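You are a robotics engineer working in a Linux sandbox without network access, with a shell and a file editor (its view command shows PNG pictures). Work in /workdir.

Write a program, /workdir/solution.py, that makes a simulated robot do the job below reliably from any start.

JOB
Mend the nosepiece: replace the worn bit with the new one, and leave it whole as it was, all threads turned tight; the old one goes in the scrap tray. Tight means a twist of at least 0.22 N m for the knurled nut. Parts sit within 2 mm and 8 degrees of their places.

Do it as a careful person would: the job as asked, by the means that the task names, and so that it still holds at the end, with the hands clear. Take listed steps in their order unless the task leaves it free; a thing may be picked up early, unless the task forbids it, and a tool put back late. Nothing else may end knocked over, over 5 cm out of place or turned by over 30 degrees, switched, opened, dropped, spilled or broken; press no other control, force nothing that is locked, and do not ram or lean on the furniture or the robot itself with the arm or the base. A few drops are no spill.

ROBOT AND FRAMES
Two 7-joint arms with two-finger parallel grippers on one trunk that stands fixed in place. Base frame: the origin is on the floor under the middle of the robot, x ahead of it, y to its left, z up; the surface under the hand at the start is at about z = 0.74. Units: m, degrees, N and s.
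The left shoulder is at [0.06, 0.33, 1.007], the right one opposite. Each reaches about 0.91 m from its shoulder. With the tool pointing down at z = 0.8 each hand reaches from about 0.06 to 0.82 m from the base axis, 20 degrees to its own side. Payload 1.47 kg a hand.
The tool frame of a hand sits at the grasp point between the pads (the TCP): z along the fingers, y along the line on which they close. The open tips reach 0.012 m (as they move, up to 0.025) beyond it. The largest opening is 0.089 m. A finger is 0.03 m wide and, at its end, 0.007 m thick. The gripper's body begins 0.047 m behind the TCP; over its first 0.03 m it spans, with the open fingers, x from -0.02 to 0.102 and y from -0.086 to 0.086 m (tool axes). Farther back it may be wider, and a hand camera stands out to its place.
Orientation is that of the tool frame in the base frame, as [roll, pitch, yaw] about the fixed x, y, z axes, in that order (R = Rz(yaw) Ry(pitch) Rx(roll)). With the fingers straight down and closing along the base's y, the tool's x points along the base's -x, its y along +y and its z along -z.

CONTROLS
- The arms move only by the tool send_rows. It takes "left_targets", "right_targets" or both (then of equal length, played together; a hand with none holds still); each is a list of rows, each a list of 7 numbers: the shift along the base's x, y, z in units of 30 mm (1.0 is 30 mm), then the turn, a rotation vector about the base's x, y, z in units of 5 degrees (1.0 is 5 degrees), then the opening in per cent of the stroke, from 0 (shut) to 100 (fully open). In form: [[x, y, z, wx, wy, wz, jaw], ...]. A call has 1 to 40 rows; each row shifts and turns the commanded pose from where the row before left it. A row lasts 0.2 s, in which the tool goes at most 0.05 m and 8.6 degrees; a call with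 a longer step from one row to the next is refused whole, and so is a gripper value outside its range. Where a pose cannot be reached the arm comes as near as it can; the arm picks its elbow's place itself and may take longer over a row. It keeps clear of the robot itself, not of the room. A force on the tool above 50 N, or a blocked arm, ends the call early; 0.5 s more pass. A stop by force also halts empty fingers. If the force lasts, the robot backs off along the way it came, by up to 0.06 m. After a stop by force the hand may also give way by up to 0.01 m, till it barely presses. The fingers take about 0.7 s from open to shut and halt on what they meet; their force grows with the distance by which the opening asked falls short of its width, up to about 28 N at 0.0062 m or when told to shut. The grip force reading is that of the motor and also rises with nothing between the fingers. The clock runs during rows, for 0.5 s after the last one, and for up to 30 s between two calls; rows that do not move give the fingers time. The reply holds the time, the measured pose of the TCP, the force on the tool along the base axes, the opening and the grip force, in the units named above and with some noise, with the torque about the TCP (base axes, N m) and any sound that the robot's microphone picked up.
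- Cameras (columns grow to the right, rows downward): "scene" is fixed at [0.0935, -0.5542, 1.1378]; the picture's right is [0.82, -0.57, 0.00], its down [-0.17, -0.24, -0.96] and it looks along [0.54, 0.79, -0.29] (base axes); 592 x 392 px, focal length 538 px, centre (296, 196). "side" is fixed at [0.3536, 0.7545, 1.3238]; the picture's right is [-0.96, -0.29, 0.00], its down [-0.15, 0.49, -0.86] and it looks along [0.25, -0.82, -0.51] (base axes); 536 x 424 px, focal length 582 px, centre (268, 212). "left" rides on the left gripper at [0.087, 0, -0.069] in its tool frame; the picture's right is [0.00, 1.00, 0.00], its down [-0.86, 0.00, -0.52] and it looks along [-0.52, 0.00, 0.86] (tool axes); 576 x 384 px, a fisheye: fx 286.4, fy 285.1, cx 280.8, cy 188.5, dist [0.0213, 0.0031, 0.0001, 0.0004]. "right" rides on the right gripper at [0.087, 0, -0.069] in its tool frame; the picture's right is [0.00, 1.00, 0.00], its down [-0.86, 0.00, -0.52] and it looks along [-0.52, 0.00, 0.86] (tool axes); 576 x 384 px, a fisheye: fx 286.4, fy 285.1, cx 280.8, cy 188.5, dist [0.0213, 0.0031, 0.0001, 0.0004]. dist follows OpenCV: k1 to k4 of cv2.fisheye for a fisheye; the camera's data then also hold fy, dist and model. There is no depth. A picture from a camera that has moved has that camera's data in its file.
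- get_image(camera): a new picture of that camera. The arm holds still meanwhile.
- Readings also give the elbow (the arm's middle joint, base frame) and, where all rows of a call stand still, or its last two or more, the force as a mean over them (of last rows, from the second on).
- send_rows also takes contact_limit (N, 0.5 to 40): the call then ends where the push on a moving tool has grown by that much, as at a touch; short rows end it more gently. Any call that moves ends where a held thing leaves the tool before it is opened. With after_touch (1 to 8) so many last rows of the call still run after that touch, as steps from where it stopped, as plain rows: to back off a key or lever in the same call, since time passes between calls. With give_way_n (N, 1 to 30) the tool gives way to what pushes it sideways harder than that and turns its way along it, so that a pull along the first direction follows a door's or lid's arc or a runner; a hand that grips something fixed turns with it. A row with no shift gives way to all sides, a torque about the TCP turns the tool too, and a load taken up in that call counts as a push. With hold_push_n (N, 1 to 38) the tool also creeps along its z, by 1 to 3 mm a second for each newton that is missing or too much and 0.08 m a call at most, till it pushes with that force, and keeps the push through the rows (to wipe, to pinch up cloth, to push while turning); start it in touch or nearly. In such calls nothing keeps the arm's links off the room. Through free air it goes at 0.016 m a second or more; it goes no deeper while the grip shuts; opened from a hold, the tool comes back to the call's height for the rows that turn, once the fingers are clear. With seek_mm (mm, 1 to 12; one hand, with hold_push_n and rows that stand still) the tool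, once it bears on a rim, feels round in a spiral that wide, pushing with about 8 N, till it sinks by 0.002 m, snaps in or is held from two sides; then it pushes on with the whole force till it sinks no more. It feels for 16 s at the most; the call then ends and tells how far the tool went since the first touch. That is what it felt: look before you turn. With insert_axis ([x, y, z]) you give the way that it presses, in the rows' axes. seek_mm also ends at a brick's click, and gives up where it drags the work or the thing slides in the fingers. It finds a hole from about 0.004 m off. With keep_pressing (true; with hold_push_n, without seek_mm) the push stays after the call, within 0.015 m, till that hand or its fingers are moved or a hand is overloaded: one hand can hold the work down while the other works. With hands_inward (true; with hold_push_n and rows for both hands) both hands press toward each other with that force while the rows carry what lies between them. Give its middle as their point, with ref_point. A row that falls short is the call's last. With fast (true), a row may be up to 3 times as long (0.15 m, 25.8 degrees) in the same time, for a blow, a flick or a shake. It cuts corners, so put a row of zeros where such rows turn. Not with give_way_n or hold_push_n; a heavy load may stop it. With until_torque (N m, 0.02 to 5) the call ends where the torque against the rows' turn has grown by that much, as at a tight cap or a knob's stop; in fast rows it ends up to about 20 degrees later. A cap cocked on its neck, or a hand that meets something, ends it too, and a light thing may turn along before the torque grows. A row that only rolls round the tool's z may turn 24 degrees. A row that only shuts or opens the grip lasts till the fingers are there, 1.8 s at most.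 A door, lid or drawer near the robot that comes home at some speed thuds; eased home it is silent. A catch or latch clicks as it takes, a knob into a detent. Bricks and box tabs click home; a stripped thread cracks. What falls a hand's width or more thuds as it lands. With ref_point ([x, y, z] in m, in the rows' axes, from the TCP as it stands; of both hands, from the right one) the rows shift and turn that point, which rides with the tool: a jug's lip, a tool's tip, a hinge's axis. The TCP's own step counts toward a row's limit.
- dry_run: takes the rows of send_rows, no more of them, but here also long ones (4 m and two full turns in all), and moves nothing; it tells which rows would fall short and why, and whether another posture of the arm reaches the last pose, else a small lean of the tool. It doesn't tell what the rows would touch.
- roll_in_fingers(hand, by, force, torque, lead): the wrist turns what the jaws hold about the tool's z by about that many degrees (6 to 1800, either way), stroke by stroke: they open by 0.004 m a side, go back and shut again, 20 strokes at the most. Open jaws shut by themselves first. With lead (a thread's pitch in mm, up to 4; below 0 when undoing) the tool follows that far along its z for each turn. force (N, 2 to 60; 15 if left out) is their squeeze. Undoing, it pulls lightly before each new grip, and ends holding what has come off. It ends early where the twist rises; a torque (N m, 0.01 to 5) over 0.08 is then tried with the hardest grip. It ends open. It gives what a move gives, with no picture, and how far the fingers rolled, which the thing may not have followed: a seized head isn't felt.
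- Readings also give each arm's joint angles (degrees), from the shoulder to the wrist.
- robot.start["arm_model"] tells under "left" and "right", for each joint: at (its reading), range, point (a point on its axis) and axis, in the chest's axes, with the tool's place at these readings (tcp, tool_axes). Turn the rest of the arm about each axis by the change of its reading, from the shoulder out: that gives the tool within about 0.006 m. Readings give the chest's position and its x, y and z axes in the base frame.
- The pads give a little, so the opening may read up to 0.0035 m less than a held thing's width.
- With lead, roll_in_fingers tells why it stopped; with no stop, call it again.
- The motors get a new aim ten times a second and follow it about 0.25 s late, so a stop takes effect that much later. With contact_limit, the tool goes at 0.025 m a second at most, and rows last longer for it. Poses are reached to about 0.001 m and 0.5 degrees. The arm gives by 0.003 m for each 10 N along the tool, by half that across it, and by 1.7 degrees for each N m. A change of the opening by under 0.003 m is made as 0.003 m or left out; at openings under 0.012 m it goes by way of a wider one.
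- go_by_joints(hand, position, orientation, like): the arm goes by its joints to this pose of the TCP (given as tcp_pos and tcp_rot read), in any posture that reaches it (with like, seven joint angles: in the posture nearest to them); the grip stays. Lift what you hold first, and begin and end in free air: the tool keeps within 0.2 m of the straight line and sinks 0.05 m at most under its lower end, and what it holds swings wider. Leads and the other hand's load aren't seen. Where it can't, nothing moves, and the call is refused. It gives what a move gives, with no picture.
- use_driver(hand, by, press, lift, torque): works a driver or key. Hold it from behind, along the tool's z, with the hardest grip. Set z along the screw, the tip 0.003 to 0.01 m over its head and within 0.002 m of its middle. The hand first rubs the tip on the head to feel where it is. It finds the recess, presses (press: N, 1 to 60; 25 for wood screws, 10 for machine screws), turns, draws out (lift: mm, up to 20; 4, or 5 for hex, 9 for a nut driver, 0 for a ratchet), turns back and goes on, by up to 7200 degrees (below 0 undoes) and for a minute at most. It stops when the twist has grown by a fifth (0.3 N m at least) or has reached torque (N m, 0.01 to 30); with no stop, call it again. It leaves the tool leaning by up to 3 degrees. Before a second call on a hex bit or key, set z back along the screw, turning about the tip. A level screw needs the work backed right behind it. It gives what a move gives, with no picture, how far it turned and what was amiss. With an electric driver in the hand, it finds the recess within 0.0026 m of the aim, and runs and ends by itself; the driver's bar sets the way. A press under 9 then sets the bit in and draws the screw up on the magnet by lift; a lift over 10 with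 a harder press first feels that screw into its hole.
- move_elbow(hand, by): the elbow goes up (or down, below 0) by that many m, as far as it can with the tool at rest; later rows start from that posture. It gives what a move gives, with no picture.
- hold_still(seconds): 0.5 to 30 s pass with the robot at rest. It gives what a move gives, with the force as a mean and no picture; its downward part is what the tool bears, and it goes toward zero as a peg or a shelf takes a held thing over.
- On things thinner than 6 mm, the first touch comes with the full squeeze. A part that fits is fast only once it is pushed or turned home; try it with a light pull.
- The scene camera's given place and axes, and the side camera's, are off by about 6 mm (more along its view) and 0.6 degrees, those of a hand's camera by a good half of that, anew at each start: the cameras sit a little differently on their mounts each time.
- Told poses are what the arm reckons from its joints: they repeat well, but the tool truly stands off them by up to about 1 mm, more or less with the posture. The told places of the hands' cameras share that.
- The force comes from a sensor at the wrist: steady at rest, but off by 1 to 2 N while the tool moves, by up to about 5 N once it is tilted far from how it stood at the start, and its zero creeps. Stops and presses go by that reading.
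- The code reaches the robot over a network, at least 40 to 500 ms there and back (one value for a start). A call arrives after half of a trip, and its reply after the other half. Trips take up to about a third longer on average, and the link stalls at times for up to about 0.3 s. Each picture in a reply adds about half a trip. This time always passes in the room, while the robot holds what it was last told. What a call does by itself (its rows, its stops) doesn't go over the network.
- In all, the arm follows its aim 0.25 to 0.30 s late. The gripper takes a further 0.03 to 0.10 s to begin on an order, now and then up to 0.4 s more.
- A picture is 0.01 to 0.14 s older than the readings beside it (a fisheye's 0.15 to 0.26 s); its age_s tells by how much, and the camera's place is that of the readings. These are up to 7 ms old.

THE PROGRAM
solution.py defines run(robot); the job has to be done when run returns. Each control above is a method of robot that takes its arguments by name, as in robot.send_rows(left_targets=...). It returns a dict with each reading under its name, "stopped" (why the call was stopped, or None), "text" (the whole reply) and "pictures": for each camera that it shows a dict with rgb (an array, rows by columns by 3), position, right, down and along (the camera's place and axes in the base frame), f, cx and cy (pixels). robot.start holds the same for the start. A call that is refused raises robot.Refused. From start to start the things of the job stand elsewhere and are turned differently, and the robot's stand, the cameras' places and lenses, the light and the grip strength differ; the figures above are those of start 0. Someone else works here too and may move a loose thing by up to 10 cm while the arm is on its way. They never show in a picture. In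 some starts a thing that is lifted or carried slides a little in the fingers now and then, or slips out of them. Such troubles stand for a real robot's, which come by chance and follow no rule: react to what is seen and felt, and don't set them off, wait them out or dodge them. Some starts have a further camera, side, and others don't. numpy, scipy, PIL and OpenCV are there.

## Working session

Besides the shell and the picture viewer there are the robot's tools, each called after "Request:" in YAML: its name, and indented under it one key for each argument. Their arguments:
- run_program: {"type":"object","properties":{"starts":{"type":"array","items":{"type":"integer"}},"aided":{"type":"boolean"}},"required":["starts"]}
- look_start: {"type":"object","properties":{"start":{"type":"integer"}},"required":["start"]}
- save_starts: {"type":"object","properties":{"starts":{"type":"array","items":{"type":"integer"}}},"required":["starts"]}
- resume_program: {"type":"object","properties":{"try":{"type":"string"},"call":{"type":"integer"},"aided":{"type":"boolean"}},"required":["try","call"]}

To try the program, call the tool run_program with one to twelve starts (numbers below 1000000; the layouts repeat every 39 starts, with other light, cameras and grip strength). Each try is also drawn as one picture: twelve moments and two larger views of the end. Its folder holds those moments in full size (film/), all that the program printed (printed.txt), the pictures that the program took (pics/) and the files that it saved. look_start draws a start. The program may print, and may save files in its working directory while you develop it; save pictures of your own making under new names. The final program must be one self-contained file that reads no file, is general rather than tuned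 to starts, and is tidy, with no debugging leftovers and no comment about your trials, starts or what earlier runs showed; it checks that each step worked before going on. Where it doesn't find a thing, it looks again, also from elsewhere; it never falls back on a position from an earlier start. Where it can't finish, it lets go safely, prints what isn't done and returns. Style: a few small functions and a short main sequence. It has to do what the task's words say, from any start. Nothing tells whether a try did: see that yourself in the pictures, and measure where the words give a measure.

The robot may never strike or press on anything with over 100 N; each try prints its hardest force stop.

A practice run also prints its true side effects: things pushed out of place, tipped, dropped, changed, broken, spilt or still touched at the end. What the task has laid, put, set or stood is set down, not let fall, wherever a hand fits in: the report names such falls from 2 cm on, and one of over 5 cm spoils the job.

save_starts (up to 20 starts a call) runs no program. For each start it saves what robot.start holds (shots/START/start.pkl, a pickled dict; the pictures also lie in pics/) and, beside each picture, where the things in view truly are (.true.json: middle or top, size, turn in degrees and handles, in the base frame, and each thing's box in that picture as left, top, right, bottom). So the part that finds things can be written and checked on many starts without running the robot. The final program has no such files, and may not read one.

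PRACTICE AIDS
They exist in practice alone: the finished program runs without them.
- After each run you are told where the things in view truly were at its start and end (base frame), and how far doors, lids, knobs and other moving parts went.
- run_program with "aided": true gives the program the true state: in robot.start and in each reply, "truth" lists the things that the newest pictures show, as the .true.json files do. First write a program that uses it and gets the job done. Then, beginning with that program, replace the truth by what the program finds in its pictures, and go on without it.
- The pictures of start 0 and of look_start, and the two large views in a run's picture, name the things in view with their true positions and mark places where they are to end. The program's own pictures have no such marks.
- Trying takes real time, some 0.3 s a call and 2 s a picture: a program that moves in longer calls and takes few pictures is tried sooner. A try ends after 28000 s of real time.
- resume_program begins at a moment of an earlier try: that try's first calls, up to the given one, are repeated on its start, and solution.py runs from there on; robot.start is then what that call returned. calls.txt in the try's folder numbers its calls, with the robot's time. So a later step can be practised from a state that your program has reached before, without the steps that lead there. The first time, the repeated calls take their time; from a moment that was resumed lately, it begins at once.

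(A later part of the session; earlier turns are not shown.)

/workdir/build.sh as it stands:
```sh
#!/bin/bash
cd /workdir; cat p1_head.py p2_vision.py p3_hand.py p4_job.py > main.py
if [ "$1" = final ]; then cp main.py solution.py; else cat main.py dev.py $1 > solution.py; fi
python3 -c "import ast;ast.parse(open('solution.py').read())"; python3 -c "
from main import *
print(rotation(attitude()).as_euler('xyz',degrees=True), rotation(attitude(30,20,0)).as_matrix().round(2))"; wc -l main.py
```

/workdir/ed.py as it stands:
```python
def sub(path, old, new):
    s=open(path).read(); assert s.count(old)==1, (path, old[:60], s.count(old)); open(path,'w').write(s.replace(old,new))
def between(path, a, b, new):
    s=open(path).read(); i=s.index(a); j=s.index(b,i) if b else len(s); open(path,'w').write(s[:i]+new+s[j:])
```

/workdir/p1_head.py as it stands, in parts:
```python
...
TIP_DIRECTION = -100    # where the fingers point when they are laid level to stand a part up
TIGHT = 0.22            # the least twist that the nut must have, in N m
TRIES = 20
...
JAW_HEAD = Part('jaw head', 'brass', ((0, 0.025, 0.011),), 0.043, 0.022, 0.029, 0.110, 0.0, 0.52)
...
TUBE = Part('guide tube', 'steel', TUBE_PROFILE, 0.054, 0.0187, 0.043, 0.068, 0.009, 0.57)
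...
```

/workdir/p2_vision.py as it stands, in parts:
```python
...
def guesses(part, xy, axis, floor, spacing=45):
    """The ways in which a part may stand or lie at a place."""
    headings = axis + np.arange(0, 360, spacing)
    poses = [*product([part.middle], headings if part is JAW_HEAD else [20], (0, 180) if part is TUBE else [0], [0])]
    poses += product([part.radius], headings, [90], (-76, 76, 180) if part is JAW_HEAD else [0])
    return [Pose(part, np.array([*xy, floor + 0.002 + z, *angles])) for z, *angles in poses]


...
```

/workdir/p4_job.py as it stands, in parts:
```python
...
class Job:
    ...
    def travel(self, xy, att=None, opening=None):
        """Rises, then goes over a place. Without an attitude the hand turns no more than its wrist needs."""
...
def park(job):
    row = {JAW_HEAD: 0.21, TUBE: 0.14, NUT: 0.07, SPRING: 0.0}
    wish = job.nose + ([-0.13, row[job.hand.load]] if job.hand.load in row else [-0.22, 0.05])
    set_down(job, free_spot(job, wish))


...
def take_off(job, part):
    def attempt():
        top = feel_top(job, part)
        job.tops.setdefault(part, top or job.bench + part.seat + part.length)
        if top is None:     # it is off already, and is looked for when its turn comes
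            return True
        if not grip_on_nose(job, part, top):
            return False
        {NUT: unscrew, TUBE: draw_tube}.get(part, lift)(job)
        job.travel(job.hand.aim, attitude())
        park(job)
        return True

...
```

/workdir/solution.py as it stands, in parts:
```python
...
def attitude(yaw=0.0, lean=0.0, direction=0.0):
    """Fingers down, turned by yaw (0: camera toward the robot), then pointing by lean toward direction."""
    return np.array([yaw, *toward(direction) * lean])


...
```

View /workdir/runs/044_start21/film.png

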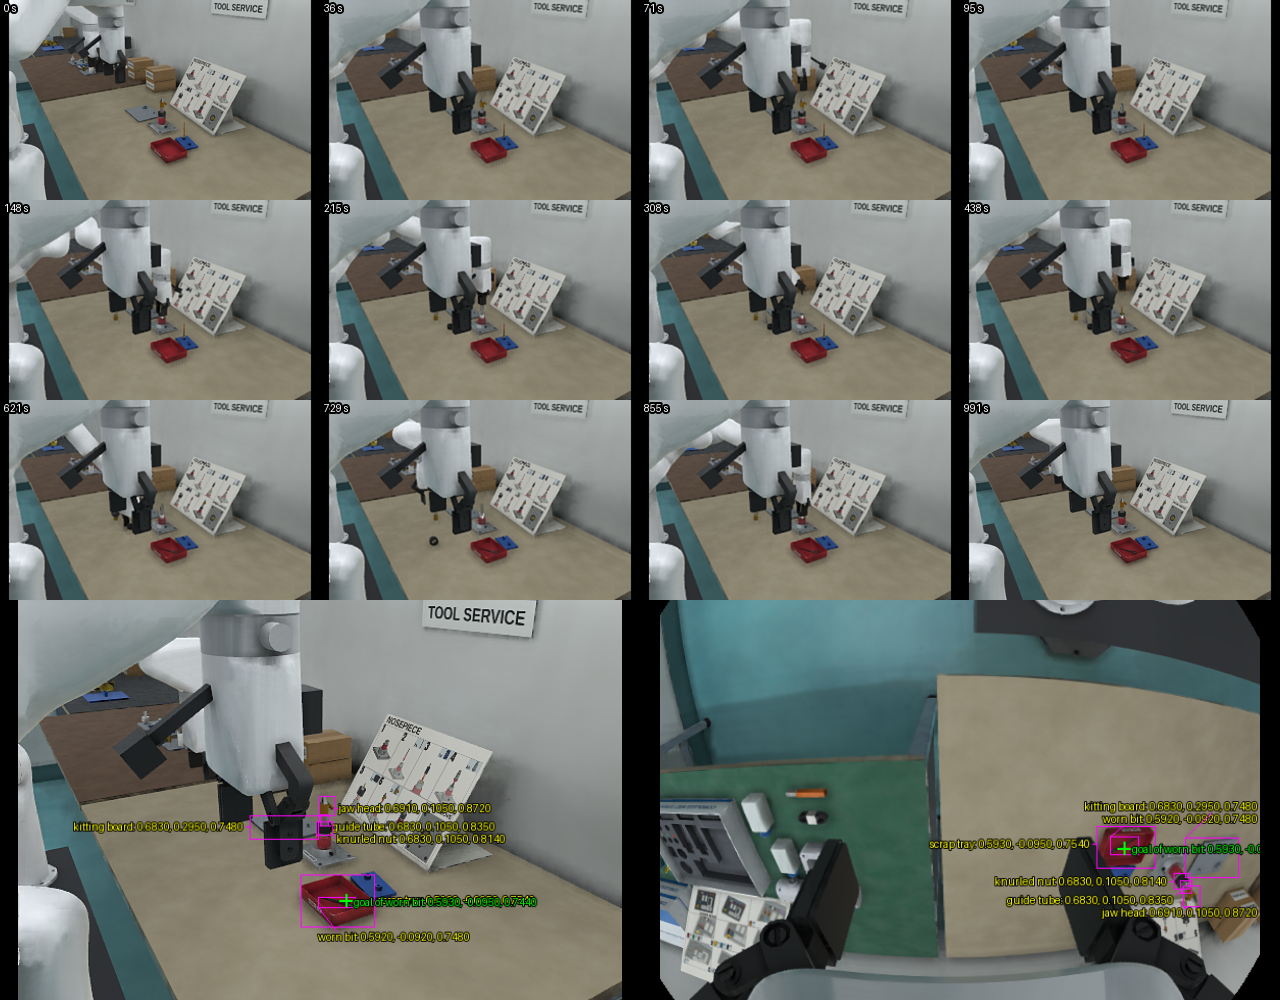

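```bash
cd /workdir; cp solution.py solution_044.py; python3 - <<'E'
from ed import *
sub('p1_head.py',"TIGHT = 0.22 ","PARK_YAW = 20           # a round part is set down and taken up with this yaw, so that it keeps its turn\nTIGHT = 0.22 ")
sub('p2_vision.py',"""    poses = [*product([part.middle], headings if part is JAW_HEAD else [20], (0, 180) if part is TUBE else [0], [0])]
""","""    tilts = (0, 180) if part is TUBE else [0]
    poses = [*product([part.middle], headings if part is JAW_HEAD else [PARK_YAW], tilts, [0])]
""")
sub('p4_job.py',"job.travel(job.hand.aim, attitude())\n        park(job)","job.travel(job.hand.aim, attitude(PARK_YAW))\n        park(job)")
E
./build.sh; sed -n '/^def sightings/,/^def find_tray/p' p4_job.py
```

```text
[1.80000000e+02 1.27222187e-14 1.80000000e+02] [[-0.81 -0.47  0.34]
 [-0.5   0.87  0.  ]
 [-0.3  -0.17 -0.94]]
1231 main.py
def sightings(job, part):
    """Searches from where a loose part was last, then farther afield. Yields its likely poses with their views."""
    last, seen = job.places[part], []

    def needs_station(point):
        return part.material != 'brass' and job.crowded(point)

    def best(views, xy, half):
        trusted = views[0].before or half < 0.05 and not needs_station(xy)

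        def ruled_out(point):
            return (distance(point, job.nose) < 0.025 or distance(point, SHOULDER) > 0.87
                    or np.any(abs(point[:2] - job.nose) > [0.43, 0.61])     # off the bench
                    or needs_station(point) and not trusted
                    or part.material in ('brass', 'dark') and point[0] > job.nose[0] + 0.17     # on the leaflet
                    or any(distance(point, place) < 0.015 for place in seen))
        return locate(views, part, xy, half, ruled_out)

    for xy in job.lookouts(last)[int(needs_station(last)):]:
        with suppress(Hindered):
            overview = job.look_round(xy)
            for middle, half in ((last, 0.04), (xy, 0.2), (xy, 0.2))[int(distance(xy, last) > 0.12):]:
                pose, views = best(overview, middle, half), overview
                if pose and pose.match > 0.6 * part.match and distance(pose.middle, xy) > 0.04:
                    spot = pose.middle
                    if not needs_station(spot):
                        views = job.look_round(spot)
                        pose = best(views, spot, 0.04)
                        seen.append(spot)
                if pose:
                    seen.append(pose.middle)
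                    yield pose, views


def find(job, part):
    """The pose of a loose part and the views of it. A doubtful sighting is taken only if no better turns up."""
    def belief(pose):
        others = [xy for other, xy in job.places.items() if other is not part and xy is not job.nose]
        doubts = sum(distance(pose.middle, xy) < 0.04 for xy in job.misses + 2 * others)
        return pose.match * 0.9 ** doubts * np.interp(distance(pose.middle, job.places[part]), [0.06, 0.2], [1.2, 1])

    doubtful = []
    for pose, views in sightings(job, part):
        if belief(pose) > part.match:
            break
        if pose.match > 0.7 * part.match:
            doubtful.append((pose, views))
    else:
        if not doubtful:
            raise Trouble(f'the {part.name} was not found')
        pose, views = max(doubtful, key=lambda sighting: belief(sighting[0]))
    job.places[part] = pose.middle[:2]
    return pose, views


def find_tray(job):
```

Request:
run_program:
  starts: [174,175,195,196,197,198,199,200,201,202,203,205]
  aided: true

```text
start 174: the program ran to its end; ended at 877 s after 434 calls; force stops 0; side effects: none; picture: runs/045_start174/film.png
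truly, at the start (base frame, m): new bit middle [0.746, -0.026, 0.789], turned -94.0 degrees; guide tube middle [0.633, 0.055, 0.835], turned -90.0 degrees; knurled nut middle [0.633, 0.055, 0.814], turned -90.0 degrees; jaw head middle [0.641, 0.055, 0.872], turned -90.0 degrees; scrap tray top [0.543, -0.145, 0.744], turned -90.0 degrees; scrap tray middle [0.543, -0.145, 0.754], turned -90.0 degrees; kitting board middle [0.633, 0.245, 0.748], turned -90.0 degrees
truly, at the end (base frame, m): new bit middle [0.633, 0.055, 0.837], turned -92.0 degrees; guide tube middle [0.633, 0.055, 0.835], turned -90.0 degrees; knurled nut middle [0.633, 0.055, 0.814], turned -108.0 degrees; jaw head middle [0.641, 0.055, 0.871], turned -92.0 degrees; worn bit middle [0.533, -0.146, 0.748], turned -164.0 degrees; scrap tray top [0.543, -0.145, 0.744], turned -90.0 degrees; kitting board middle [0.633, 0.245, 0.748], turned -90.0 degrees
The nut is tightened with 0.37 N m.
The nosepiece is mended and the worn bit lies in the scrap tray.

start 175: the program ran to its end; ended at 930 s after 487 calls; force stops 0; side effects: none; picture: runs/045_start175/film.png
truly, at the start (base frame, m): new bit middle [0.684, -0.103, 0.789], turned -114.0 degrees; guide tube middle [0.633, 0.055, 0.835], turned -90.0 degrees; knurled nut middle [0.633, 0.055, 0.814], turned -90.0 degrees; jaw head middle [0.641, 0.055, 0.872], turned -90.0 degrees; scrap tray top [0.543, -0.145, 0.744], turned -90.0 degrees; scrap tray middle [0.543, -0.145, 0.754], turned -90.0 degrees; kitting board middle [0.633, 0.245, 0.748], turned -90.0 degrees; kitting board middle [0.674, -0.126, 0.749], turned -114.0 degrees
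truly, at the end (base frame, m): new bit middle [0.633, 0.055, 0.837], turned -105.0 degrees; guide tube middle [0.633, 0.054, 0.835], turned -90.0 degrees; knurled nut middle [0.633, 0.055, 0.814], turned -117.0 degrees; jaw head middle [0.641, 0.054, 0.872], turned -89.0 degrees; worn bit middle [0.542, -0.142, 0.748], turned 30.0 degrees; scrap tray top [0.543, -0.145, 0.744], turned -90.0 degrees; kitting board middle [0.633, 0.245, 0.748], turned -90.0 degrees
The nut is tightened with 0.37 N m.
The nosepiece is mended and the worn bit lies in the scrap tray.

start 195: the program ran to its end; ended at 1065 s after 473 calls; force stops 0; side effects: none; picture: runs/045_start195/film.png
truly, at the start (base frame, m): new bit middle [0.672, -0.038, 0.789], turned -97.0 degrees; guide tube middle [0.633, 0.105, 0.835], turned -90.0 degrees; knurled nut middle [0.633, 0.105, 0.814], turned -90.0 degrees; jaw head middle [0.641, 0.105, 0.872], turned -90.0 degrees; scrap tray top [0.543, -0.095, 0.744], turned -90.0 degrees; scrap tray middle [0.543, -0.095, 0.754], turned -90.0 degrees; kitting board middle [0.633, 0.295, 0.748], turned -90.0 degrees
truly, at the end (base frame, m): new bit middle [0.633, 0.105, 0.837], turned -86.0 degrees; guide tube middle [0.633, 0.105, 0.835], turned -89.0 degrees; knurled nut middle [0.633, 0.105, 0.814], turned -103.0 degrees; jaw head middle [0.641, 0.105, 0.872], turned -89.0 degrees; worn bit middle [0.544, -0.094, 0.748], turned 28.0 degrees; scrap tray top [0.543, -0.095, 0.744], turned -90.0 degrees; kitting board middle [0.633, 0.295, 0.748], turned -90.0 degrees; leaflet middle [0.841, 0.182, 0.873], turned -85.0 degrees; scrap tray middle [0.543, -0.095, 0.754], turned -90.0 degrees; kitting board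 middle [0.669, -0.063, 0.749], turned -97.0 degrees
Trying again: the return spring slipped.
The nut is tightened with 0.38 N m.
The nosepiece is mended and the worn bit lies in the scrap tray.

start 196: the program ran to its end; ended at 1104 s after 543 calls; force stops 0; side effects: none; picture: runs/045_start196/film.png
truly, at the start (base frame, m): new bit middle [0.671, -0.155, 0.789], turned -91.0 degrees; guide tube middle [0.633, 0.005, 0.835], turned -90.0 degrees; knurled nut middle [0.633, 0.005, 0.814], turned -90.0 degrees; jaw head middle [0.641, 0.005, 0.872], turned -90.0 degrees; scrap tray top [0.543, -0.195, 0.744], turned -90.0 degrees; scrap tray middle [0.543, -0.195, 0.754], turned -90.0 degrees; kitting board middle [0.633, 0.195, 0.748], turned -90.0 degrees; kitting board middle [0.67, -0.18, 0.749], turned -91.0 degrees
truly, at the end (base frame, m): new bit middle [0.633, 0.005, 0.837], turned -79.0 degrees; guide tube middle [0.633, 0.004, 0.835], turned -127.0 degrees; knurled nut middle [0.633, 0.005, 0.814], turned -116.0 degrees; jaw head middle [0.641, 0.004, 0.872], turned -88.0 degrees; worn bit middle [0.546, -0.2, 0.748], turned -142.0 degrees; scrap tray top [0.543, -0.195, 0.744], turned -90.0 degrees; kitting board middle [0.633, 0.195, 0.748], turned -90.0 degrees
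Trying again: the worn bit slipped.
Trying again: the guide tube slipped.
The nut is tightened with 0.37 N m.
The nosepiece is mended and the worn bit lies in the scrap tray.

start 197: the program ran to its end; ended at 864 s after 433 calls; force stops 0; side effects: none; picture: runs/045_start197/film.png
truly, at the start (base frame, m): new bit middle [0.667, 0.014, 0.789], turned -97.0 degrees; guide tube middle [0.633, 0.155, 0.835], turned -90.0 degrees; knurled nut middle [0.633, 0.155, 0.814], turned -90.0 degrees; jaw head middle [0.641, 0.155, 0.872], turned -90.0 degrees; scrap tray top [0.543, -0.045, 0.744], turned -90.0 degrees; scrap tray middle [0.543, -0.045, 0.754], turned -90.0 degrees; kitting board middle [0.664, -0.011, 0.749], turned -97.0 degrees
truly, at the end (base frame, m): new bit middle [0.633, 0.155, 0.837], turned -86.0 degrees; guide tube middle [0.633, 0.155, 0.835], turned -83.0 degrees; knurled nut middle [0.633, 0.155, 0.814], turned -95.0 degrees; jaw head middle [0.641, 0.155, 0.871], turned -93.0 degrees; worn bit middle [0.541, -0.042, 0.748], turned 30.0 degrees; scrap tray top [0.543, -0.045, 0.744], turned -90.0 degrees; kitting board middle [0.633, 0.345, 0.748], turned -90.0 degrees; scrap tray middle [0.543, -0.045, 0.754], turned -90.0 degrees; kitting board middle [0.664, -0.011, 0.749], turned -97.0 degrees; leaflet middle [0.823, 0.107, 0.873], turned -89.0 degrees
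The nut is tightened with 0.36 N m.
The nosepiece is mended and the worn bit lies in the scrap tray.

start 198: the program ran to its end; ended at 995 s after 544 calls; force stops 0; side effects: none; picture: runs/045_start198/film.png
truly, at the start (base frame, m): new bit middle [0.757, 0.037, 0.789], turned -80.0 degrees; guide tube middle [0.633, 0.055, 0.835], turned -90.0 degrees; knurled nut middle [0.633, 0.055, 0.814], turned -90.0 degrees; jaw head middle [0.641, 0.055, 0.872], turned -90.0 degrees; scrap tray top [0.543, -0.145, 0.744], turned -90.0 degrees; scrap tray middle [0.543, -0.145, 0.754], turned -90.0 degrees; kitting board middle [0.633, 0.245, 0.748], turned -90.0 degrees
truly, at the end (base frame, m): new bit middle [0.633, 0.055, 0.837], turned -85.0 degrees; guide tube middle [0.633, 0.056, 0.835], turned -90.0 degrees; knurled nut middle [0.633, 0.055, 0.814], turned -103.0 degrees; jaw head middle [0.641, 0.055, 0.871], turned -91.0 degrees; worn bit middle [0.541, -0.143, 0.748], turned 30.0 degrees; scrap tray top [0.543, -0.145, 0.744], turned -90.0 degrees; kitting board middle [0.633, 0.245, 0.748], turned -90.0 degrees; kitting board middle [0.762, 0.015, 0.749], turned -81.0 degrees
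Trying again: the return spring slipped.
Trying again: the return spring slipped.
The nut is tightened with 0.37 N m.
The nosepiece is mended and the worn bit lies in the scrap tray.

start 199: the program ran to its end; ended at 963 s after 437 calls; force stops 0; side effects: none; picture: runs/045_start199/film.png
truly, at the start (base frame, m): new bit middle [0.666, -0.096, 0.789], turned -66.0 degrees; guide tube middle [0.633, 0.055, 0.835], turned -90.0 degrees; knurled nut middle [0.633, 0.055, 0.814], turned -90.0 degrees; jaw head middle [0.641, 0.055, 0.872], turned -90.0 degrees; scrap tray top [0.543, -0.145, 0.744], turned -90.0 degrees; kitting board middle [0.633, 0.245, 0.748], turned -90.0 degrees; scrap tray middle [0.543, -0.145, 0.754], turned -90.0 degrees
truly, at the end (base frame, m): new bit middle [0.633, 0.055, 0.837], turned -57.0 degrees; guide tube middle [0.633, 0.055, 0.835], turned -90.0 degrees; knurled nut middle [0.633, 0.055, 0.814], turned -109.0 degrees; jaw head middle [0.641, 0.055, 0.871], turned -92.0 degrees; worn bit middle [0.541, -0.141, 0.748], turned 30.0 degrees; scrap tray top [0.543, -0.145, 0.744], turned -90.0 degrees; kitting board middle [0.633, 0.245, 0.748], turned -90.0 degrees
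The nut is tightened with 0.42 N m.
The nosepiece is mended and the worn bit lies in the scrap tray.

start 200: the program ran to its end; ended at 836 s after 431 calls; force stops 0; side effects: none; picture: runs/045_start200/film.png
truly, at the start (base frame, m): new bit middle [0.691, -0.021, 0.789], turned -91.0 degrees; guide tube middle [0.683, 0.105, 0.835], turned -90.0 degrees; knurled nut middle [0.683, 0.105, 0.814], turned -90.0 degrees; jaw head middle [0.691, 0.105, 0.872], turned -90.0 degrees; scrap tray top [0.593, -0.095, 0.744], turned -90.0 degrees; scrap tray middle [0.593, -0.095, 0.754], turned -90.0 degrees
truly, at the end (base frame, m): new bit middle [0.683, 0.105, 0.837], turned -87.0 degrees; guide tube middle [0.683, 0.105, 0.835], turned -90.0 degrees; knurled nut middle [0.683, 0.105, 0.814], turned -110.0 degrees; jaw head middle [0.691, 0.105, 0.872], turned -91.0 degrees; worn bit middle [0.593, -0.093, 0.748], turned 29.0 degrees; scrap tray top [0.593, -0.095, 0.744], turned -90.0 degrees; kitting board middle [0.683, 0.295, 0.748], turned -90.0 degrees; scrap tray middle [0.593, -0.095, 0.754], turned -90.0 degrees; kitting board middle [0.691, -0.044, 0.749], turned -91.0 degrees
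The nut is tightened with 0.37 N m.
The nosepiece is mended and the worn bit lies in the scrap tray.

start 201: the program ran to its end; ended at 937 s after 423 calls; force stops 0; side effects: none; picture: runs/045_start201/film.png
truly, at the start (base frame, m): new bit middle [0.646, 0.041, 0.789], turned -80.0 degrees; guide tube middle [0.633, 0.155, 0.835], turned -90.0 degrees; knurled nut middle [0.633, 0.155, 0.814], turned -90.0 degrees; jaw head middle [0.641, 0.155, 0.872], turned -90.0 degrees; scrap tray top [0.543, -0.045, 0.744], turned -90.0 degrees; kitting board middle [0.633, 0.345, 0.748], turned -90.0 degrees; scrap tray middle [0.543, -0.045, 0.754], turned -90.0 degrees
truly, at the end (base frame, m): new bit middle [0.633, 0.155, 0.837], turned -71.0 degrees; guide tube middle [0.633, 0.156, 0.835], turned -89.0 degrees; knurled nut middle [0.633, 0.155, 0.814], turned -101.0 degrees; jaw head middle [0.641, 0.156, 0.872], turned -92.0 degrees; worn bit middle [0.541, -0.043, 0.748], turned 29.0 degrees; scrap tray top [0.543, -0.045, 0.744], turned -90.0 degrees; kitting board middle [0.633, 0.345, 0.748], turned -90.0 degrees; scrap tray middle [0.543, -0.045, 0.754], turned -90.0 degrees; kitting board middle [0.651, 0.017, 0.749], turned -80.0 degrees
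The nut is tightened with 0.38 N m.
The nosepiece is mended and the worn bit lies in the scrap tray.

start 202: the program ran to its end; ended at 841 s after 457 calls; force stops 0; side effects: none; picture: runs/045_start202/film.png
truly, at the start (base frame, m): new bit middle [0.658, -0.058, 0.789], turned -93.0 degrees; guide tube middle [0.633, 0.105, 0.835], turned -90.0 degrees; knurled nut middle [0.633, 0.105, 0.814], turned -90.0 degrees; jaw head middle [0.641, 0.105, 0.872], turned -90.0 degrees; scrap tray top [0.543, -0.095, 0.744], turned -90.0 degrees; scrap tray middle [0.543, -0.095, 0.754], turned -90.0 degrees; kitting board middle [0.656, -0.083, 0.749], turned -93.0 degrees; kitting board middle [0.633, 0.295, 0.748], turned -90.0 degrees
truly, at the end (base frame, m): new bit middle [0.633, 0.105, 0.837], turned -81.0 degrees; guide tube middle [0.633, 0.104, 0.835], turned -92.0 degrees; knurled nut middle [0.633, 0.105, 0.814], turned -121.0 degrees; jaw head middle [0.641, 0.104, 0.872], turned -91.0 degrees; worn bit middle [0.537, -0.092, 0.748], turned 30.0 degrees; scrap tray top [0.543, -0.095, 0.744], turned -90.0 degrees; kitting board middle [0.633, 0.295, 0.748], turned -90.0 degrees; scrap tray middle [0.543, -0.095, 0.754], turned -90.0 degrees; leaflet middle [0.865, 0.214, 0.873], turned -93.0 degrees; kitting board middle [0.657, -0.082, 0.749], turned -94.0 degrees
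The nut is tightened with 0.42 N m.
The nosepiece is mended and the worn bit lies in the scrap tray.

start 203: the program ran to its end; ended at 978 s after 439 calls; force stops 0; side effects: none; picture: runs/045_start203/film.png
truly, at the start (base frame, m): new bit middle [0.648, -0.123, 0.789], turned -80.0 degrees; guide tube middle [0.633, 0.005, 0.835], turned -90.0 degrees; knurled nut middle [0.633, 0.005, 0.814], turned -90.0 degrees; jaw head middle [0.641, 0.005, 0.872], turned -90.0 degrees; scrap tray top [0.543, -0.195, 0.744], turned -90.0 degrees; kitting board middle [0.633, 0.195, 0.748], turned -90.0 degrees; scrap tray middle [0.543, -0.195, 0.754], turned -90.0 degrees
truly, at the end (base frame, m): new bit middle [0.633, 0.005, 0.837], turned -73.0 degrees; guide tube middle [0.633, 0.005, 0.835], turned -89.0 degrees; knurled nut middle [0.633, 0.005, 0.814], turned -100.0 degrees; jaw head middle [0.641, 0.005, 0.871], turned -90.0 degrees; worn bit middle [0.541, -0.194, 0.748], turned 30.0 degrees; scrap tray top [0.543, -0.195, 0.744], turned -90.0 degrees; kitting board middle [0.633, 0.195, 0.748], turned -90.0 degrees
The nut is tightened with 0.42 N m.
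The nosepiece is mended and the worn bit lies in the scrap tray.

start 205: the program ran to its end; ended at 1084 s after 552 calls; force stops 0; side effects: none; picture: runs/045_start205/film.png
truly, at the start (base frame, m): new bit middle [0.72, 0.086, 0.789], turned -68.0 degrees; guide tube middle [0.683, 0.205, 0.835], turned -90.0 degrees; knurled nut middle [0.683, 0.205, 0.814], turned -90.0 degrees; jaw head middle [0.691, 0.205, 0.872], turned -90.0 degrees; scrap tray top [0.593, 0.005, 0.744], turned -90.0 degrees; scrap tray middle [0.593, 0.005, 0.754], turned -90.0 degrees
truly, at the end (base frame, m): new bit middle [0.683, 0.205, 0.837], turned -59.0 degrees; guide tube middle [0.683, 0.205, 0.835], turned -92.0 degrees; knurled nut middle [0.683, 0.205, 0.814], turned -103.0 degrees; jaw head middle [0.691, 0.205, 0.872], turned -91.0 degrees; worn bit middle [0.592, 0.005, 0.748], turned 30.0 degrees; scrap tray top [0.593, 0.005, 0.744], turned -90.0 degrees; kitting board middle [0.683, 0.395, 0.748], turned -90.0 degrees; scrap tray middle [0.593, 0.005, 0.754], turned -90.0 degrees; kitting board middle [0.729, 0.063, 0.749], turned -68.0 degrees
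The nut is tightened with 0.37 N m.
Trying again: the jaw head slipped.
Trying again: the jaw head slipped.
The nosepiece is mended and the worn bit lies in the scrap tray.
```

```bash
cd /workdir; cat build.sh; ./build.sh final; wc -l solution.py; awk 'length>120' solution.py | head; diff solution.py solution_044.py; python -m pyflakes solution.py 2>&1 | head
```

```text
#!/bin/bash
cd /workdir; cat p1_head.py p2_vision.py p3_hand.py p4_job.py > main.py
if [ "$1" = final ]; then cp main.py solution.py; else cat main.py dev.py $1 > solution.py; fi
python3 -c "import ast;ast.parse(open('solution.py').read())"; python3 -c "
from main import *
print(rotation(attitude()).as_euler('xyz',degrees=True), rotation(attitude(30,20,0)).as_matrix().round(2))"; wc -l main.py
[1.80000000e+02 1.27222187e-14 1.80000000e+02] [[-0.81 -0.47  0.34]
 [-0.5   0.87  0.  ]
 [-0.3  -0.17 -0.94]]
1231 main.py
1231 solution.py
30d29
< PARK_YAW = 20           # a round part is set down and taken up with this yaw, so that it keeps its turn
375,376c374
<     tilts = (0, 180) if part is TUBE else [0]
<     poses = [*product([part.middle], headings if part is JAW_HEAD else [PARK_YAW], tilts, [0])]
---
>     poses = [*product([part.middle], headings if part is JAW_HEAD else [20], (0, 180) if part is TUBE else [0], [0])]
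1115c1113
<         job.travel(job.hand.aim, attitude(PARK_YAW))
---
>         job.travel(job.hand.aim, attitude())
python3.13: No module named pyflakes
```

```bash
cd /workdir; sed -n 1,420p solution.py
```

```text
"""Replaces the worn bit of the nosepiece with the left hand, guided by its camera and by touch.

The jaw head, nut, guide tube and spring come off and are stood on the bench; the worn bit goes
into the scrap tray, the new one into the nose, and the parts go back in reverse order.
Lengths are in metres and angles in degrees.
"""
from contextlib import suppress
from dataclasses import dataclass, replace
from itertools import product

import cv2
import numpy as np
from scipy.optimize import least_squares
from scipy.spatial.distance import cdist
from scipy.spatial.transform import Rotation

UP = np.array([0.0, 0.0, 1.0])
STROKE = 0.089          # widest opening of the fingers
FINGER = 0.025          # the nearly shut fingertips reach this far beyond the TCP
ROOM = 0.016            # how much wider than a part the fingers open
THINNEST = 0.0045       # anything thinner between the fingers may be the tray's wall
SHOULDER = np.array([0.06, 0.33])
POSTURE = [25, 7, 0, 100, 0, 73, -150]     # joint angles with the elbow upright, far from their ends
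BOLTS = np.array([[0.04, 0.05], [0.04, -0.05], [-0.04, -0.05], [-0.04, 0.05]])   # from the nose's axis
STATIONS = np.array([[0, 0], [0.01, 0.19], [-0.03, -0.17]])     # over the fixture, the board and the tray
PLATE = 0.012           # top of the fixture's plate, over the bench
TRAVEL = 0.22           # height of the TCP over the bench at which a load clears the nose
NEAREST = 0.32          # nearer to the trunk than this the hand cannot turn freely
TIP_DIRECTION = -100    # where the fingers point when they are laid level to stand a part up
PARK_YAW = 20           # a round part is set down and taken up with this yaw, so that it keeps its turn
TIGHT = 0.22            # the least twist that the nut must have, in N m
TRIES = 20


class Trouble(Exception):
    """A step cannot be finished."""


class Slipped(Trouble):
    """The load has left the fingers, or they now hold it elsewhere."""


class Hindered(Trouble):
    """The arm does not get to a pose, for its present posture or for something in its way."""


@dataclass(frozen=True)
class Part:
    name: str
    material: str
    profile: tuple      # cylinders (from, to, radius) along its axis, from the foot up
    length: float
    width: float        # across the place where it is gripped
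    hold: float         # height of the TCP over its foot when it is gripped upright
    seat: float         # height of its foot over the bench when it is in the nose
    feeler: float       # opening at which the fingertips rest on its top
    match: float        # a silhouette that fits better than this is taken for the part

    @property
    def radius(self):
        return max(radius for _, _, radius in self.profile)

    @property
    def middle(self):
        """Half the height of its coloured body."""
        return self.profile[-1][1] / 2


BIT_PROFILE = ((0, 0.05, 0.003), (0.01, 0.013, 0.0055), (0.05, 0.082, 0.002))
TUBE_PROFILE = ((0, 0.042, 0.0093), (0.01, 0.013, 0.0125), (0.042, 0.054, 0.007))
JAW_HEAD = Part('jaw head', 'brass', ((0, 0.025, 0.011),), 0.043, 0.022, 0.029, 0.110, 0.0, 0.52)
NUT = Part('knurled nut', 'black', ((0, 0.018, 0.018),), 0.018, 0.036, 0.029, 0.070, 0.030, 0.66)
TUBE = Part('guide tube', 'steel', TUBE_PROFILE, 0.054, 0.0187, 0.043, 0.068, 0.009, 0.57)
SPRING = Part('return spring', 'blue', ((0, 0.022, 0.006),), 0.022, 0.012, 0.0365, 0.069, 0.009, 0.6)
WORN_BIT = Part('worn bit', 'dark', BIT_PROFILE, 0.082, 0.006, 0.050, 0.056, 0.0, 0.53)
NEW_BIT = Part('new bit', 'brass', BIT_PROFILE, 0.082, 0.006, 0.050, 0.056, 0.0, 0.42)


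# ---------------------------------------------------------------- geometry

def toward(angle):
    return np.array([np.cos(np.radians(angle)), np.sin(np.radians(angle))])


def bearing(xy):
    return np.degrees(np.arctan2(xy[1], xy[0]))


def turned(xy, angle):
    return np.asarray(xy) @ np.array([toward(angle), toward(angle + 90)])


def wrapped(angle, middle):
    return middle + (angle - middle + 180) % 360 - 180


def distance(a, b):
    return np.linalg.norm(np.subtract(a[:2], b[:2]))


def grid(middle, half, step, z):
    """Level grid of points: rows run along x, columns along y."""
    line = np.arange(-round(half / step), round(half / step) + 1) * step
    x, y = np.meshgrid(middle[0] + line, middle[1] + line, indexing='ij')
    return np.stack([x, y, np.full_like(x, z)], -1)


def blur(image, sigma):
    return cv2.GaussianBlur(image, (0, 0), sigma)


def ramp(value, zero, one):
    return np.clip((value - zero) / (one - zero), 0, 1)


# ---------------------------------------------------------------- seeing

class View:
    """A picture of the hand's fisheye camera, read with what is known of the workplace.

    A view from the same pose before any part was loose tells the parts from the things that belong there.
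    """

    CLEAR_ROWS = 230    # the fingers hide what lies below

    def __init__(self, picture, job, before=None):
        self.picture, self.job, self.before, self.maps = picture, job, before, {}
        self.rgb = picture['rgb'].astype(np.float32)
        self.set_mount(job.mount)

    def set_mount(self, mount):
        """Takes in the camera's shift and turn on its seat."""
        axes = np.array([self.picture[k] for k in ('right', 'down', 'along')])
        self.eye = self.picture['position'] + mount[:3] @ axes
        self.axes = axes.T @ Rotation.from_rotvec(mount[3:]).as_matrix()

    def pixels(self, points):
        lens, p = self.picture, (points - self.eye) @ self.axes
        radius = np.hypot(p[..., 0], p[..., 1]) + 1e-9
        angle = np.arctan2(radius, p[..., 2])
        scale = angle * np.polyval([*lens['dist'][::-1], 1], angle ** 2) / radius
        return p[..., :2] * scale[..., None] * [lens['f'], lens['fy']] + [lens['cx'], lens['cy']]

    def level(self, z):
        """Where the ray of each pixel comes down to a height."""
        lens, (row, column) = self.picture, np.indices(self.rgb.shape[:2])
        p = np.stack([(column - lens['cx']) / lens['f'], (row - lens['cy']) / lens['fy']], -1)
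        angle = radius = np.linalg.norm(p, axis=-1, keepdims=True) + 1e-9
        for _ in range(3):
            angle = radius / np.polyval([*lens['dist'][::-1], 1], angle ** 2)
        rays = np.concatenate([p / radius * np.sin(angle), np.cos(angle)], -1) @ self.axes.T
        return self.eye + rays * (z - self.eye[2]) / np.minimum(rays[..., 2:], -0.01)

    def sees(self, points):
        u, v = np.moveaxis(self.pixels(points), -1, 0)
        return (v > 0) & (v < self.CLEAR_ROWS) & (abs(u - self.picture['cx']) < 240) & ~self.behind_nose(points)

    def behind_nose(self, points, radius=0.017):
        if self.job.nose is None:
            return np.False_
        sight, off = self.eye - points, self.job.nose - points[..., :2]
        share = np.clip((off * sight[..., :2]).sum(-1) / ((sight[..., :2] ** 2).sum(-1) + 1e-9), 0, 1)
        gap = np.linalg.norm(off - share[..., None] * sight[..., :2], axis=-1)
        return (gap < radius) & (points[..., 2] + share * sight[..., 2] < self.job.bench + 0.1)

    def sample(self, image, points):
        return cv2.remap(image, self.pixels(points).astype(np.float32), None, cv2.INTER_LINEAR)

    def shades(self, around=0):
        """Brightness, red over blue and red over green, as logarithms relative to the bench.

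        They are those of each pixel, or the median of a square of that many pixels around it.
        """
        rgb = cv2.medianBlur(self.picture['rgb'], around) if around else blur(self.rgb, 0.7)
        r, g, b = np.moveaxis(np.log((rgb + 4.0) / (self.job.bench_colour + 4)), -1, 0)
        return g, r - b, r - g

    def map_of(self, material):
        """How much each pixel looks like the material, from 0 to 1."""
        if material not in self.maps:
            compare = self.before and material not in ('brass', 'bench')
            self.maps[material] = np.float32(self.newly_like(material) if compare else self.likeness(material))
        return self.maps[material]

    def newly_like(self, material):
        """The likeness where the picture differs from the one before, by more than a shadow or the bared nose."""
        points = self.level(self.job.bench + PLATE / 2)
        ratio = np.log((blur(self.rgb, 0.8) + 8) / (blur(self.before.sample(self.before.rgb, points), 0.8) + 8))
        ratio -= np.median(ratio[:self.CLEAR_ROWS])     # the exposure differs from picture to picture
        shaded = np.maximum(ramp(ratio.max(-1), 0.04, 0.12), ramp(ratio.min(-1), -0.2, -0.38))
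        new = np.maximum(shaded, ramp(np.ptp(ratio, axis=-1), 0.06, 0.14)) * ~self.behind_nose(points, 0.02)
        return new * self.likeness(material)

    def likeness(self, material):
        light, warm, red = self.shades()
        light_round, warm_round, red_round = self.shades(61 if material == 'steel' else 21)
        grey = ramp(warm, -0.07, -0.21) * ramp(warm, -0.9, -0.7)
        redness = red / np.maximum(warm, 0.1)
        red_contrast = light + red - light_round - red_round
        if material == 'steel':
            stands_out = np.maximum(ramp(warm_round, -0.22, -0.14), ramp(light - light_round, 0.05, 0.2))
            return grey * ramp(light, -0.85, -0.6) * (1 if self.before else stands_out)
        if material == 'brass':
            before_blue = ramp(warm_round, -0.6, -0.9) * ramp(warm, -0.7, -0.3) * ramp(red_contrast, 0.2, 0.5)
            return np.maximum(ramp(warm, 0.1, 0.55), before_blue) * ramp(redness, 0.75, 0.55)
        if material == 'dark':
            in_red = ramp(red_round - red, 0.1, 0.35) * ramp(light, -0.3, -0.55) * ramp(red_round, 0.25, 0.4)
            dim = np.maximum(ramp(red_contrast, -0.2, -0.45), ramp(light, -0.5, -0.7) * bool(self.before))
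            return np.maximum(dim * ramp(red, 0.5, 0.3) * ramp(warm, -1.0, -0.7), in_red)
        return {'black': np.maximum(grey * ramp(light, -0.25, -0.5), ramp(light, -1.0, -1.3) * ramp(warm, 0.3, 0.1)),
                'blue': ramp(warm, -0.3, -0.55) * cv2.dilate(ramp(warm, -0.65, -0.9), np.ones((7, 7))),
                'red': ramp(red, 0.3, 0.7) * ramp(redness, 0.6, 0.8),
                'bench': ramp(abs(warm), 0.2, 0.1) * ramp(light, -1.0, -0.7)}[material]


def hull(views, material, points):
    """How much the points look like the material in every view that sees them."""
    seen = np.array([view.sees(points) for view in views])
    like = np.array([view.sample(view.map_of(material), points) for view in views])
    return np.where(seen, like, 1).min(0) * seen.any(0)


def dark_spots(plan, step):
    """How much darker each place of a plan view is than a ring round it."""
    light = np.log(plan.mean(2) + 8)
    soft = blur(light, 0.001 / step)
    ring = [np.roll(soft, np.round(toward(a) * 0.007 / step).astype(int), (0, 1)) for a in range(0, 360, 30)]
    return np.sort(ring, 0)[2] - blur(light, 0.002 / step)


def spot_fixture(view, middle, half, z, turns):
    """The likeliest place of the plate's four bolts round a red body: score, [x, y] and turn."""
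    points = grid(middle, half, 0.001, z)
    spots = cv2.dilate(np.clip(dark_spots(view.sample(view.rgb, points), 0.001), 0, 0.25), np.ones((3, 3)))
    body = blur(view.sample(view.rgb, points + 0.035 * UP), 4) + 8
    red = np.clip(np.log(body[..., 0] / body[..., 1]) - 0.2, 0, 0.3)
    found = []
    for turn in turns:
        shifts = np.round(turned(BOLTS, turn) / 0.001).astype(int)
        score = blur(red + sum(np.roll(spots, -shift, (0, 1)) for shift in shifts), 1)
        found.append((score.max(), points.reshape(-1, 3)[score.argmax(), :2], turn))
    return max(found, key=lambda f: f[0])


def bolt_pixel(view, xy, z):
    """The exact pixel of the bolt near a place, or None where it is hidden."""
    points = grid(xy, 0.016, 0.00025, z)
    plan = view.sample(view.rgb, points)
    spots = dark_spots(plan, 0.00025)[40:-40, 40:-40]
    middle = points[40:-40, 40:-40].reshape(-1, 3)[spots.argmax()]
    if spots.max() < 0.15 or not view.sees(middle):
        return None
    light = plan.mean(2)
    for _ in range(3):
        off = np.linalg.norm(points - middle, axis=-1)
        dark, bright = np.median(light[off < 0.0035]), np.median(light[(off > 0.006) & (off < 0.0075)])
        weight = (ramp(light, bright * 0.75 + dark * 0.25, bright * 0.25 + dark * 0.75) + 1e-6) * (off < 0.006)
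        middle = np.average(points.reshape(-1, 3), 0, weight.ravel())
    return view.pixels(middle)


def calibrate(views, xy, turn, z):
    """Fits the camera's mount and the fixture's place to the bolts: mount, [x, y], turn; or None."""
    marks = []
    for view in views:
        _, seen_at, _ = spot_fixture(view, xy, 0.09, z, [turn])
        marks += [(view, bolt, bolt_pixel(view, seen_at + turned(bolt, turn), z)) for bolt in BOLTS]
    marks = [mark for mark in marks if mark[2] is not None]

    def misfit(v):
        for view in views:
            view.set_mount(v[:6])
        errors = [view.pixels(np.r_[v[6:8] + turned(bolt, v[8]), z]) - pixel for view, bolt, pixel in marks]
        return np.r_[np.ravel(errors) / 0.4, v[:6] / [0.004, 0.004, 0.007, 0.007, 0.007, 0.007]]

    fit = least_squares(misfit, np.r_[np.zeros(6), xy, turn], loss='cauchy', x_scale=[0.001] * 8 + [0.3])
    good = np.linalg.norm(misfit(fit.x)[:-6].reshape(-1, 2), axis=1) < 2.5
    return (fit.x[:6], fit.x[6:8], fit.x[8]) if good.sum() >= 7 else None


@dataclass
class Pose:
    """Where a part is. Standing, its feed tube points along heading; lying, its top end does."""
    part: Part
    values: np.ndarray  # the middle's x, y, z, then heading, tilt and roll
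    match: float = 0.0

    @property
    def middle(self):
        return self.values[:3]

    @property
    def heading(self):
        return self.values[3]

    @property
    def standing(self):
        return abs(self.values[4] - 90) > 45

    @property
    def underside(self):
        """Height of what it rests on, under its middle."""
        return self.middle[2] - (self.part.middle if self.standing else self.part.radius)

    def place(self, points):
        """From the part's own axes, with the origin at its foot, into the base frame."""
        turn = Rotation.from_euler('ZYZ', self.values[3:], degrees=True).as_matrix()
        return (np.asarray(points) - UP * self.part.middle) @ turn.T + self.middle


def outline(part):
    """The part as convex pieces, each the points of two circles."""
    circle = np.array([[*toward(a), 0] for a in range(0, 360, 20)])
    pieces = [np.r_[circle * r + low * UP, circle * r + high * UP] for low, high, r in part.profile]
    if part is JAW_HEAD:
        disc = Rotation.from_euler('y', -45, degrees=True).apply(circle * 0.003)
        pieces.append(np.r_[disc + [0.009, 0, 0.022], disc + [0.025, 0, 0.007]])
    return np.array(pieces)


def overlap(view, material, pieces):
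    """Intersection over union of the pieces' silhouette with the material in and round it."""
    pixels, like = view.pixels(pieces), view.map_of(material)
    low = np.maximum(pixels.min((0, 1)).astype(int) - 7, 0)
    high = np.minimum(pixels.max((0, 1)).astype(int) + 8, (like.shape[1], view.CLEAR_ROWS))
    like = like[low[1]:high[1], low[0]:high[0]]
    if min(like.shape) < 2:
        return 0.0
    fine = np.zeros(np.multiply(like.shape, 4), np.uint8)
    for piece in pixels:
        cv2.fillConvexPoly(fine, cv2.convexHull(np.round((piece - low) * 4 + 1.5).astype(np.int32)), 255)
    shape = cv2.resize(fine, like.shape[::-1], interpolation=cv2.INTER_AREA) / np.float32(255)
    common = (shape * like).sum()
    return common / (shape.sum() + (like * cv2.dilate(shape, np.ones((13, 13)))).sum() - common + 1e-6)


def refined(views, pose, steps, rounds):
    """Moves a pose to where its silhouettes fit best; the steps (the first along its heading) halve each round."""
    part, pieces, job = pose.part, outline(pose.part), views[0].job
    views = [view for view in views if view.sees(pose.middle)]
    weight = (1 if pose.standing else 0.93) / max(len(views), 1)     # a lying pose has more freedom to fit

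    def scored(values):
        shape = Pose(part, values).place(pieces)
        return Pose(part, values, weight * sum(overlap(view, part.material, shape) for view in views))

    def possible(trial):
        lowest = trial.middle[2] - abs(toward(trial.values[4])[0]) * part.middle
        return ((pose.standing or abs(trial.values[4] - 90) < 35) and lowest > job.bench - 0.004
                and trial.underside > job.floor(trial.middle) - 0.004)

    best, moves = scored(pose.values), np.diag(steps)[np.nonzero(steps)].astype(float)
    moves[:, :2] = turned(moves[:, :2], pose.heading)
    for size, _, move in product(0.5 ** np.arange(rounds), range(2), moves):
        for step in (move * size, -move * size):
            while (trial := scored(best.values + step)).match > best.match + 1e-4 and possible(trial):
                best = trial
    return best


def blobs(views, material, xy, half):
    """Middles and long axes of the patches of a material that the views agree on."""
    for height in (0.006, 0.02, 0.05):
        points = grid(xy, half, 0.0015, views[0].job.bench + height)
        count, labels, stats, _ = cv2.connectedComponentsWithStats(np.uint8(hull(views, material, points) > 0.4))
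        for label in range(1, count):
            if 4 <= stats[label, cv2.CC_STAT_AREA] <= 1300:
                patch = points[labels == label][:, :2]
                yield patch.mean(0), bearing(np.linalg.eigh(np.cov(patch.T))[1][:, 1])


def guesses(part, xy, axis, floor, spacing=45):
    """The ways in which a part may stand or lie at a place."""
    headings = axis + np.arange(0, 360, spacing)
    tilts = (0, 180) if part is TUBE else [0]
    poses = [*product([part.middle], headings if part is JAW_HEAD else [PARK_YAW], tilts, [0])]
    poses += product([part.radius], headings, [90], (-76, 76, 180) if part is JAW_HEAD else [0])
    return [Pose(part, np.array([*xy, floor + 0.002 + z, *angles])) for z, *angles in poses]


def locate(views, part, xy, half, ruled_out):
    """The pose that best explains the views, or None."""
    floor = views[0].job.floor

    def improved(pose, rounds):
        heading = 12 if part is JAW_HEAD or not pose.standing else 0
        tilt = 0 if pose.standing else 6
        along = 0.002 if pose.standing else part.length / 10
        return refined(views, pose, [along, 0.002, 0.003, heading, tilt, 2 * tilt * (part is JAW_HEAD)], rounds)

    poses = [pose for middle, axis in blobs(views, part.material, xy, half) if not ruled_out(middle)
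             for pose in guesses(part, middle, axis, floor(middle)) if not (part is WORN_BIT and pose.standing)]
    for rounds, keep in ((0, 24), (1, 5), (3, 1), (4, 1)):
        if len(poses) == 1 and not poses[0].standing:
            middle, heading = poses[0].middle[:2], poses[0].heading
            poses += [pose for pose in guesses(part, middle, heading, floor(middle), 180) if not pose.standing]
        poses = [improved(pose, rounds) for pose in poses]
        poses = sorted((p for p in poses if not ruled_out(p.middle)), key=lambda p: -p.match)[:keep]
    return poses[0] if poses else None


def upside_down(views, nut):
    """Whether a standing nut shows its wide bore."""
    def light(radius):
        ring = nut.place([[[*toward(a) * radius, NUT.length] for a in range(0, 360, 15)]])
        return np.median([view.sample(view.rgb, ring) for view in views])
    return light(0.0118) < 0.7 * light(0.0158)


def spot_tray(view, xy, bench):
    """The middle of the largest red patch, the sides of its rectangle and the first side's heading; or None."""
    points = grid(xy, 0.3, 0.002, bench + 0.028)
    red = cv2.morphologyEx(np.uint8(hull([view], 'red', points) > 0.5), cv2.MORPH_CLOSE, np.ones((7, 7)))
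    patches = cv2.findContours(red, cv2.RETR_EXTERNAL, cv2.CHAIN_APPROX_SIMPLE)[0]
    patch = max(patches, key=cv2.contourArea, default=None)
    if patch is None or cv2.contourArea(patch) < 750:
        return None
    middle, sides, heading = cv2.minAreaRect(np.float32(points[patch[:, 0, 1], patch[:, 0, 0], :2]))
    return np.array(middle), np.array(sides), heading
```

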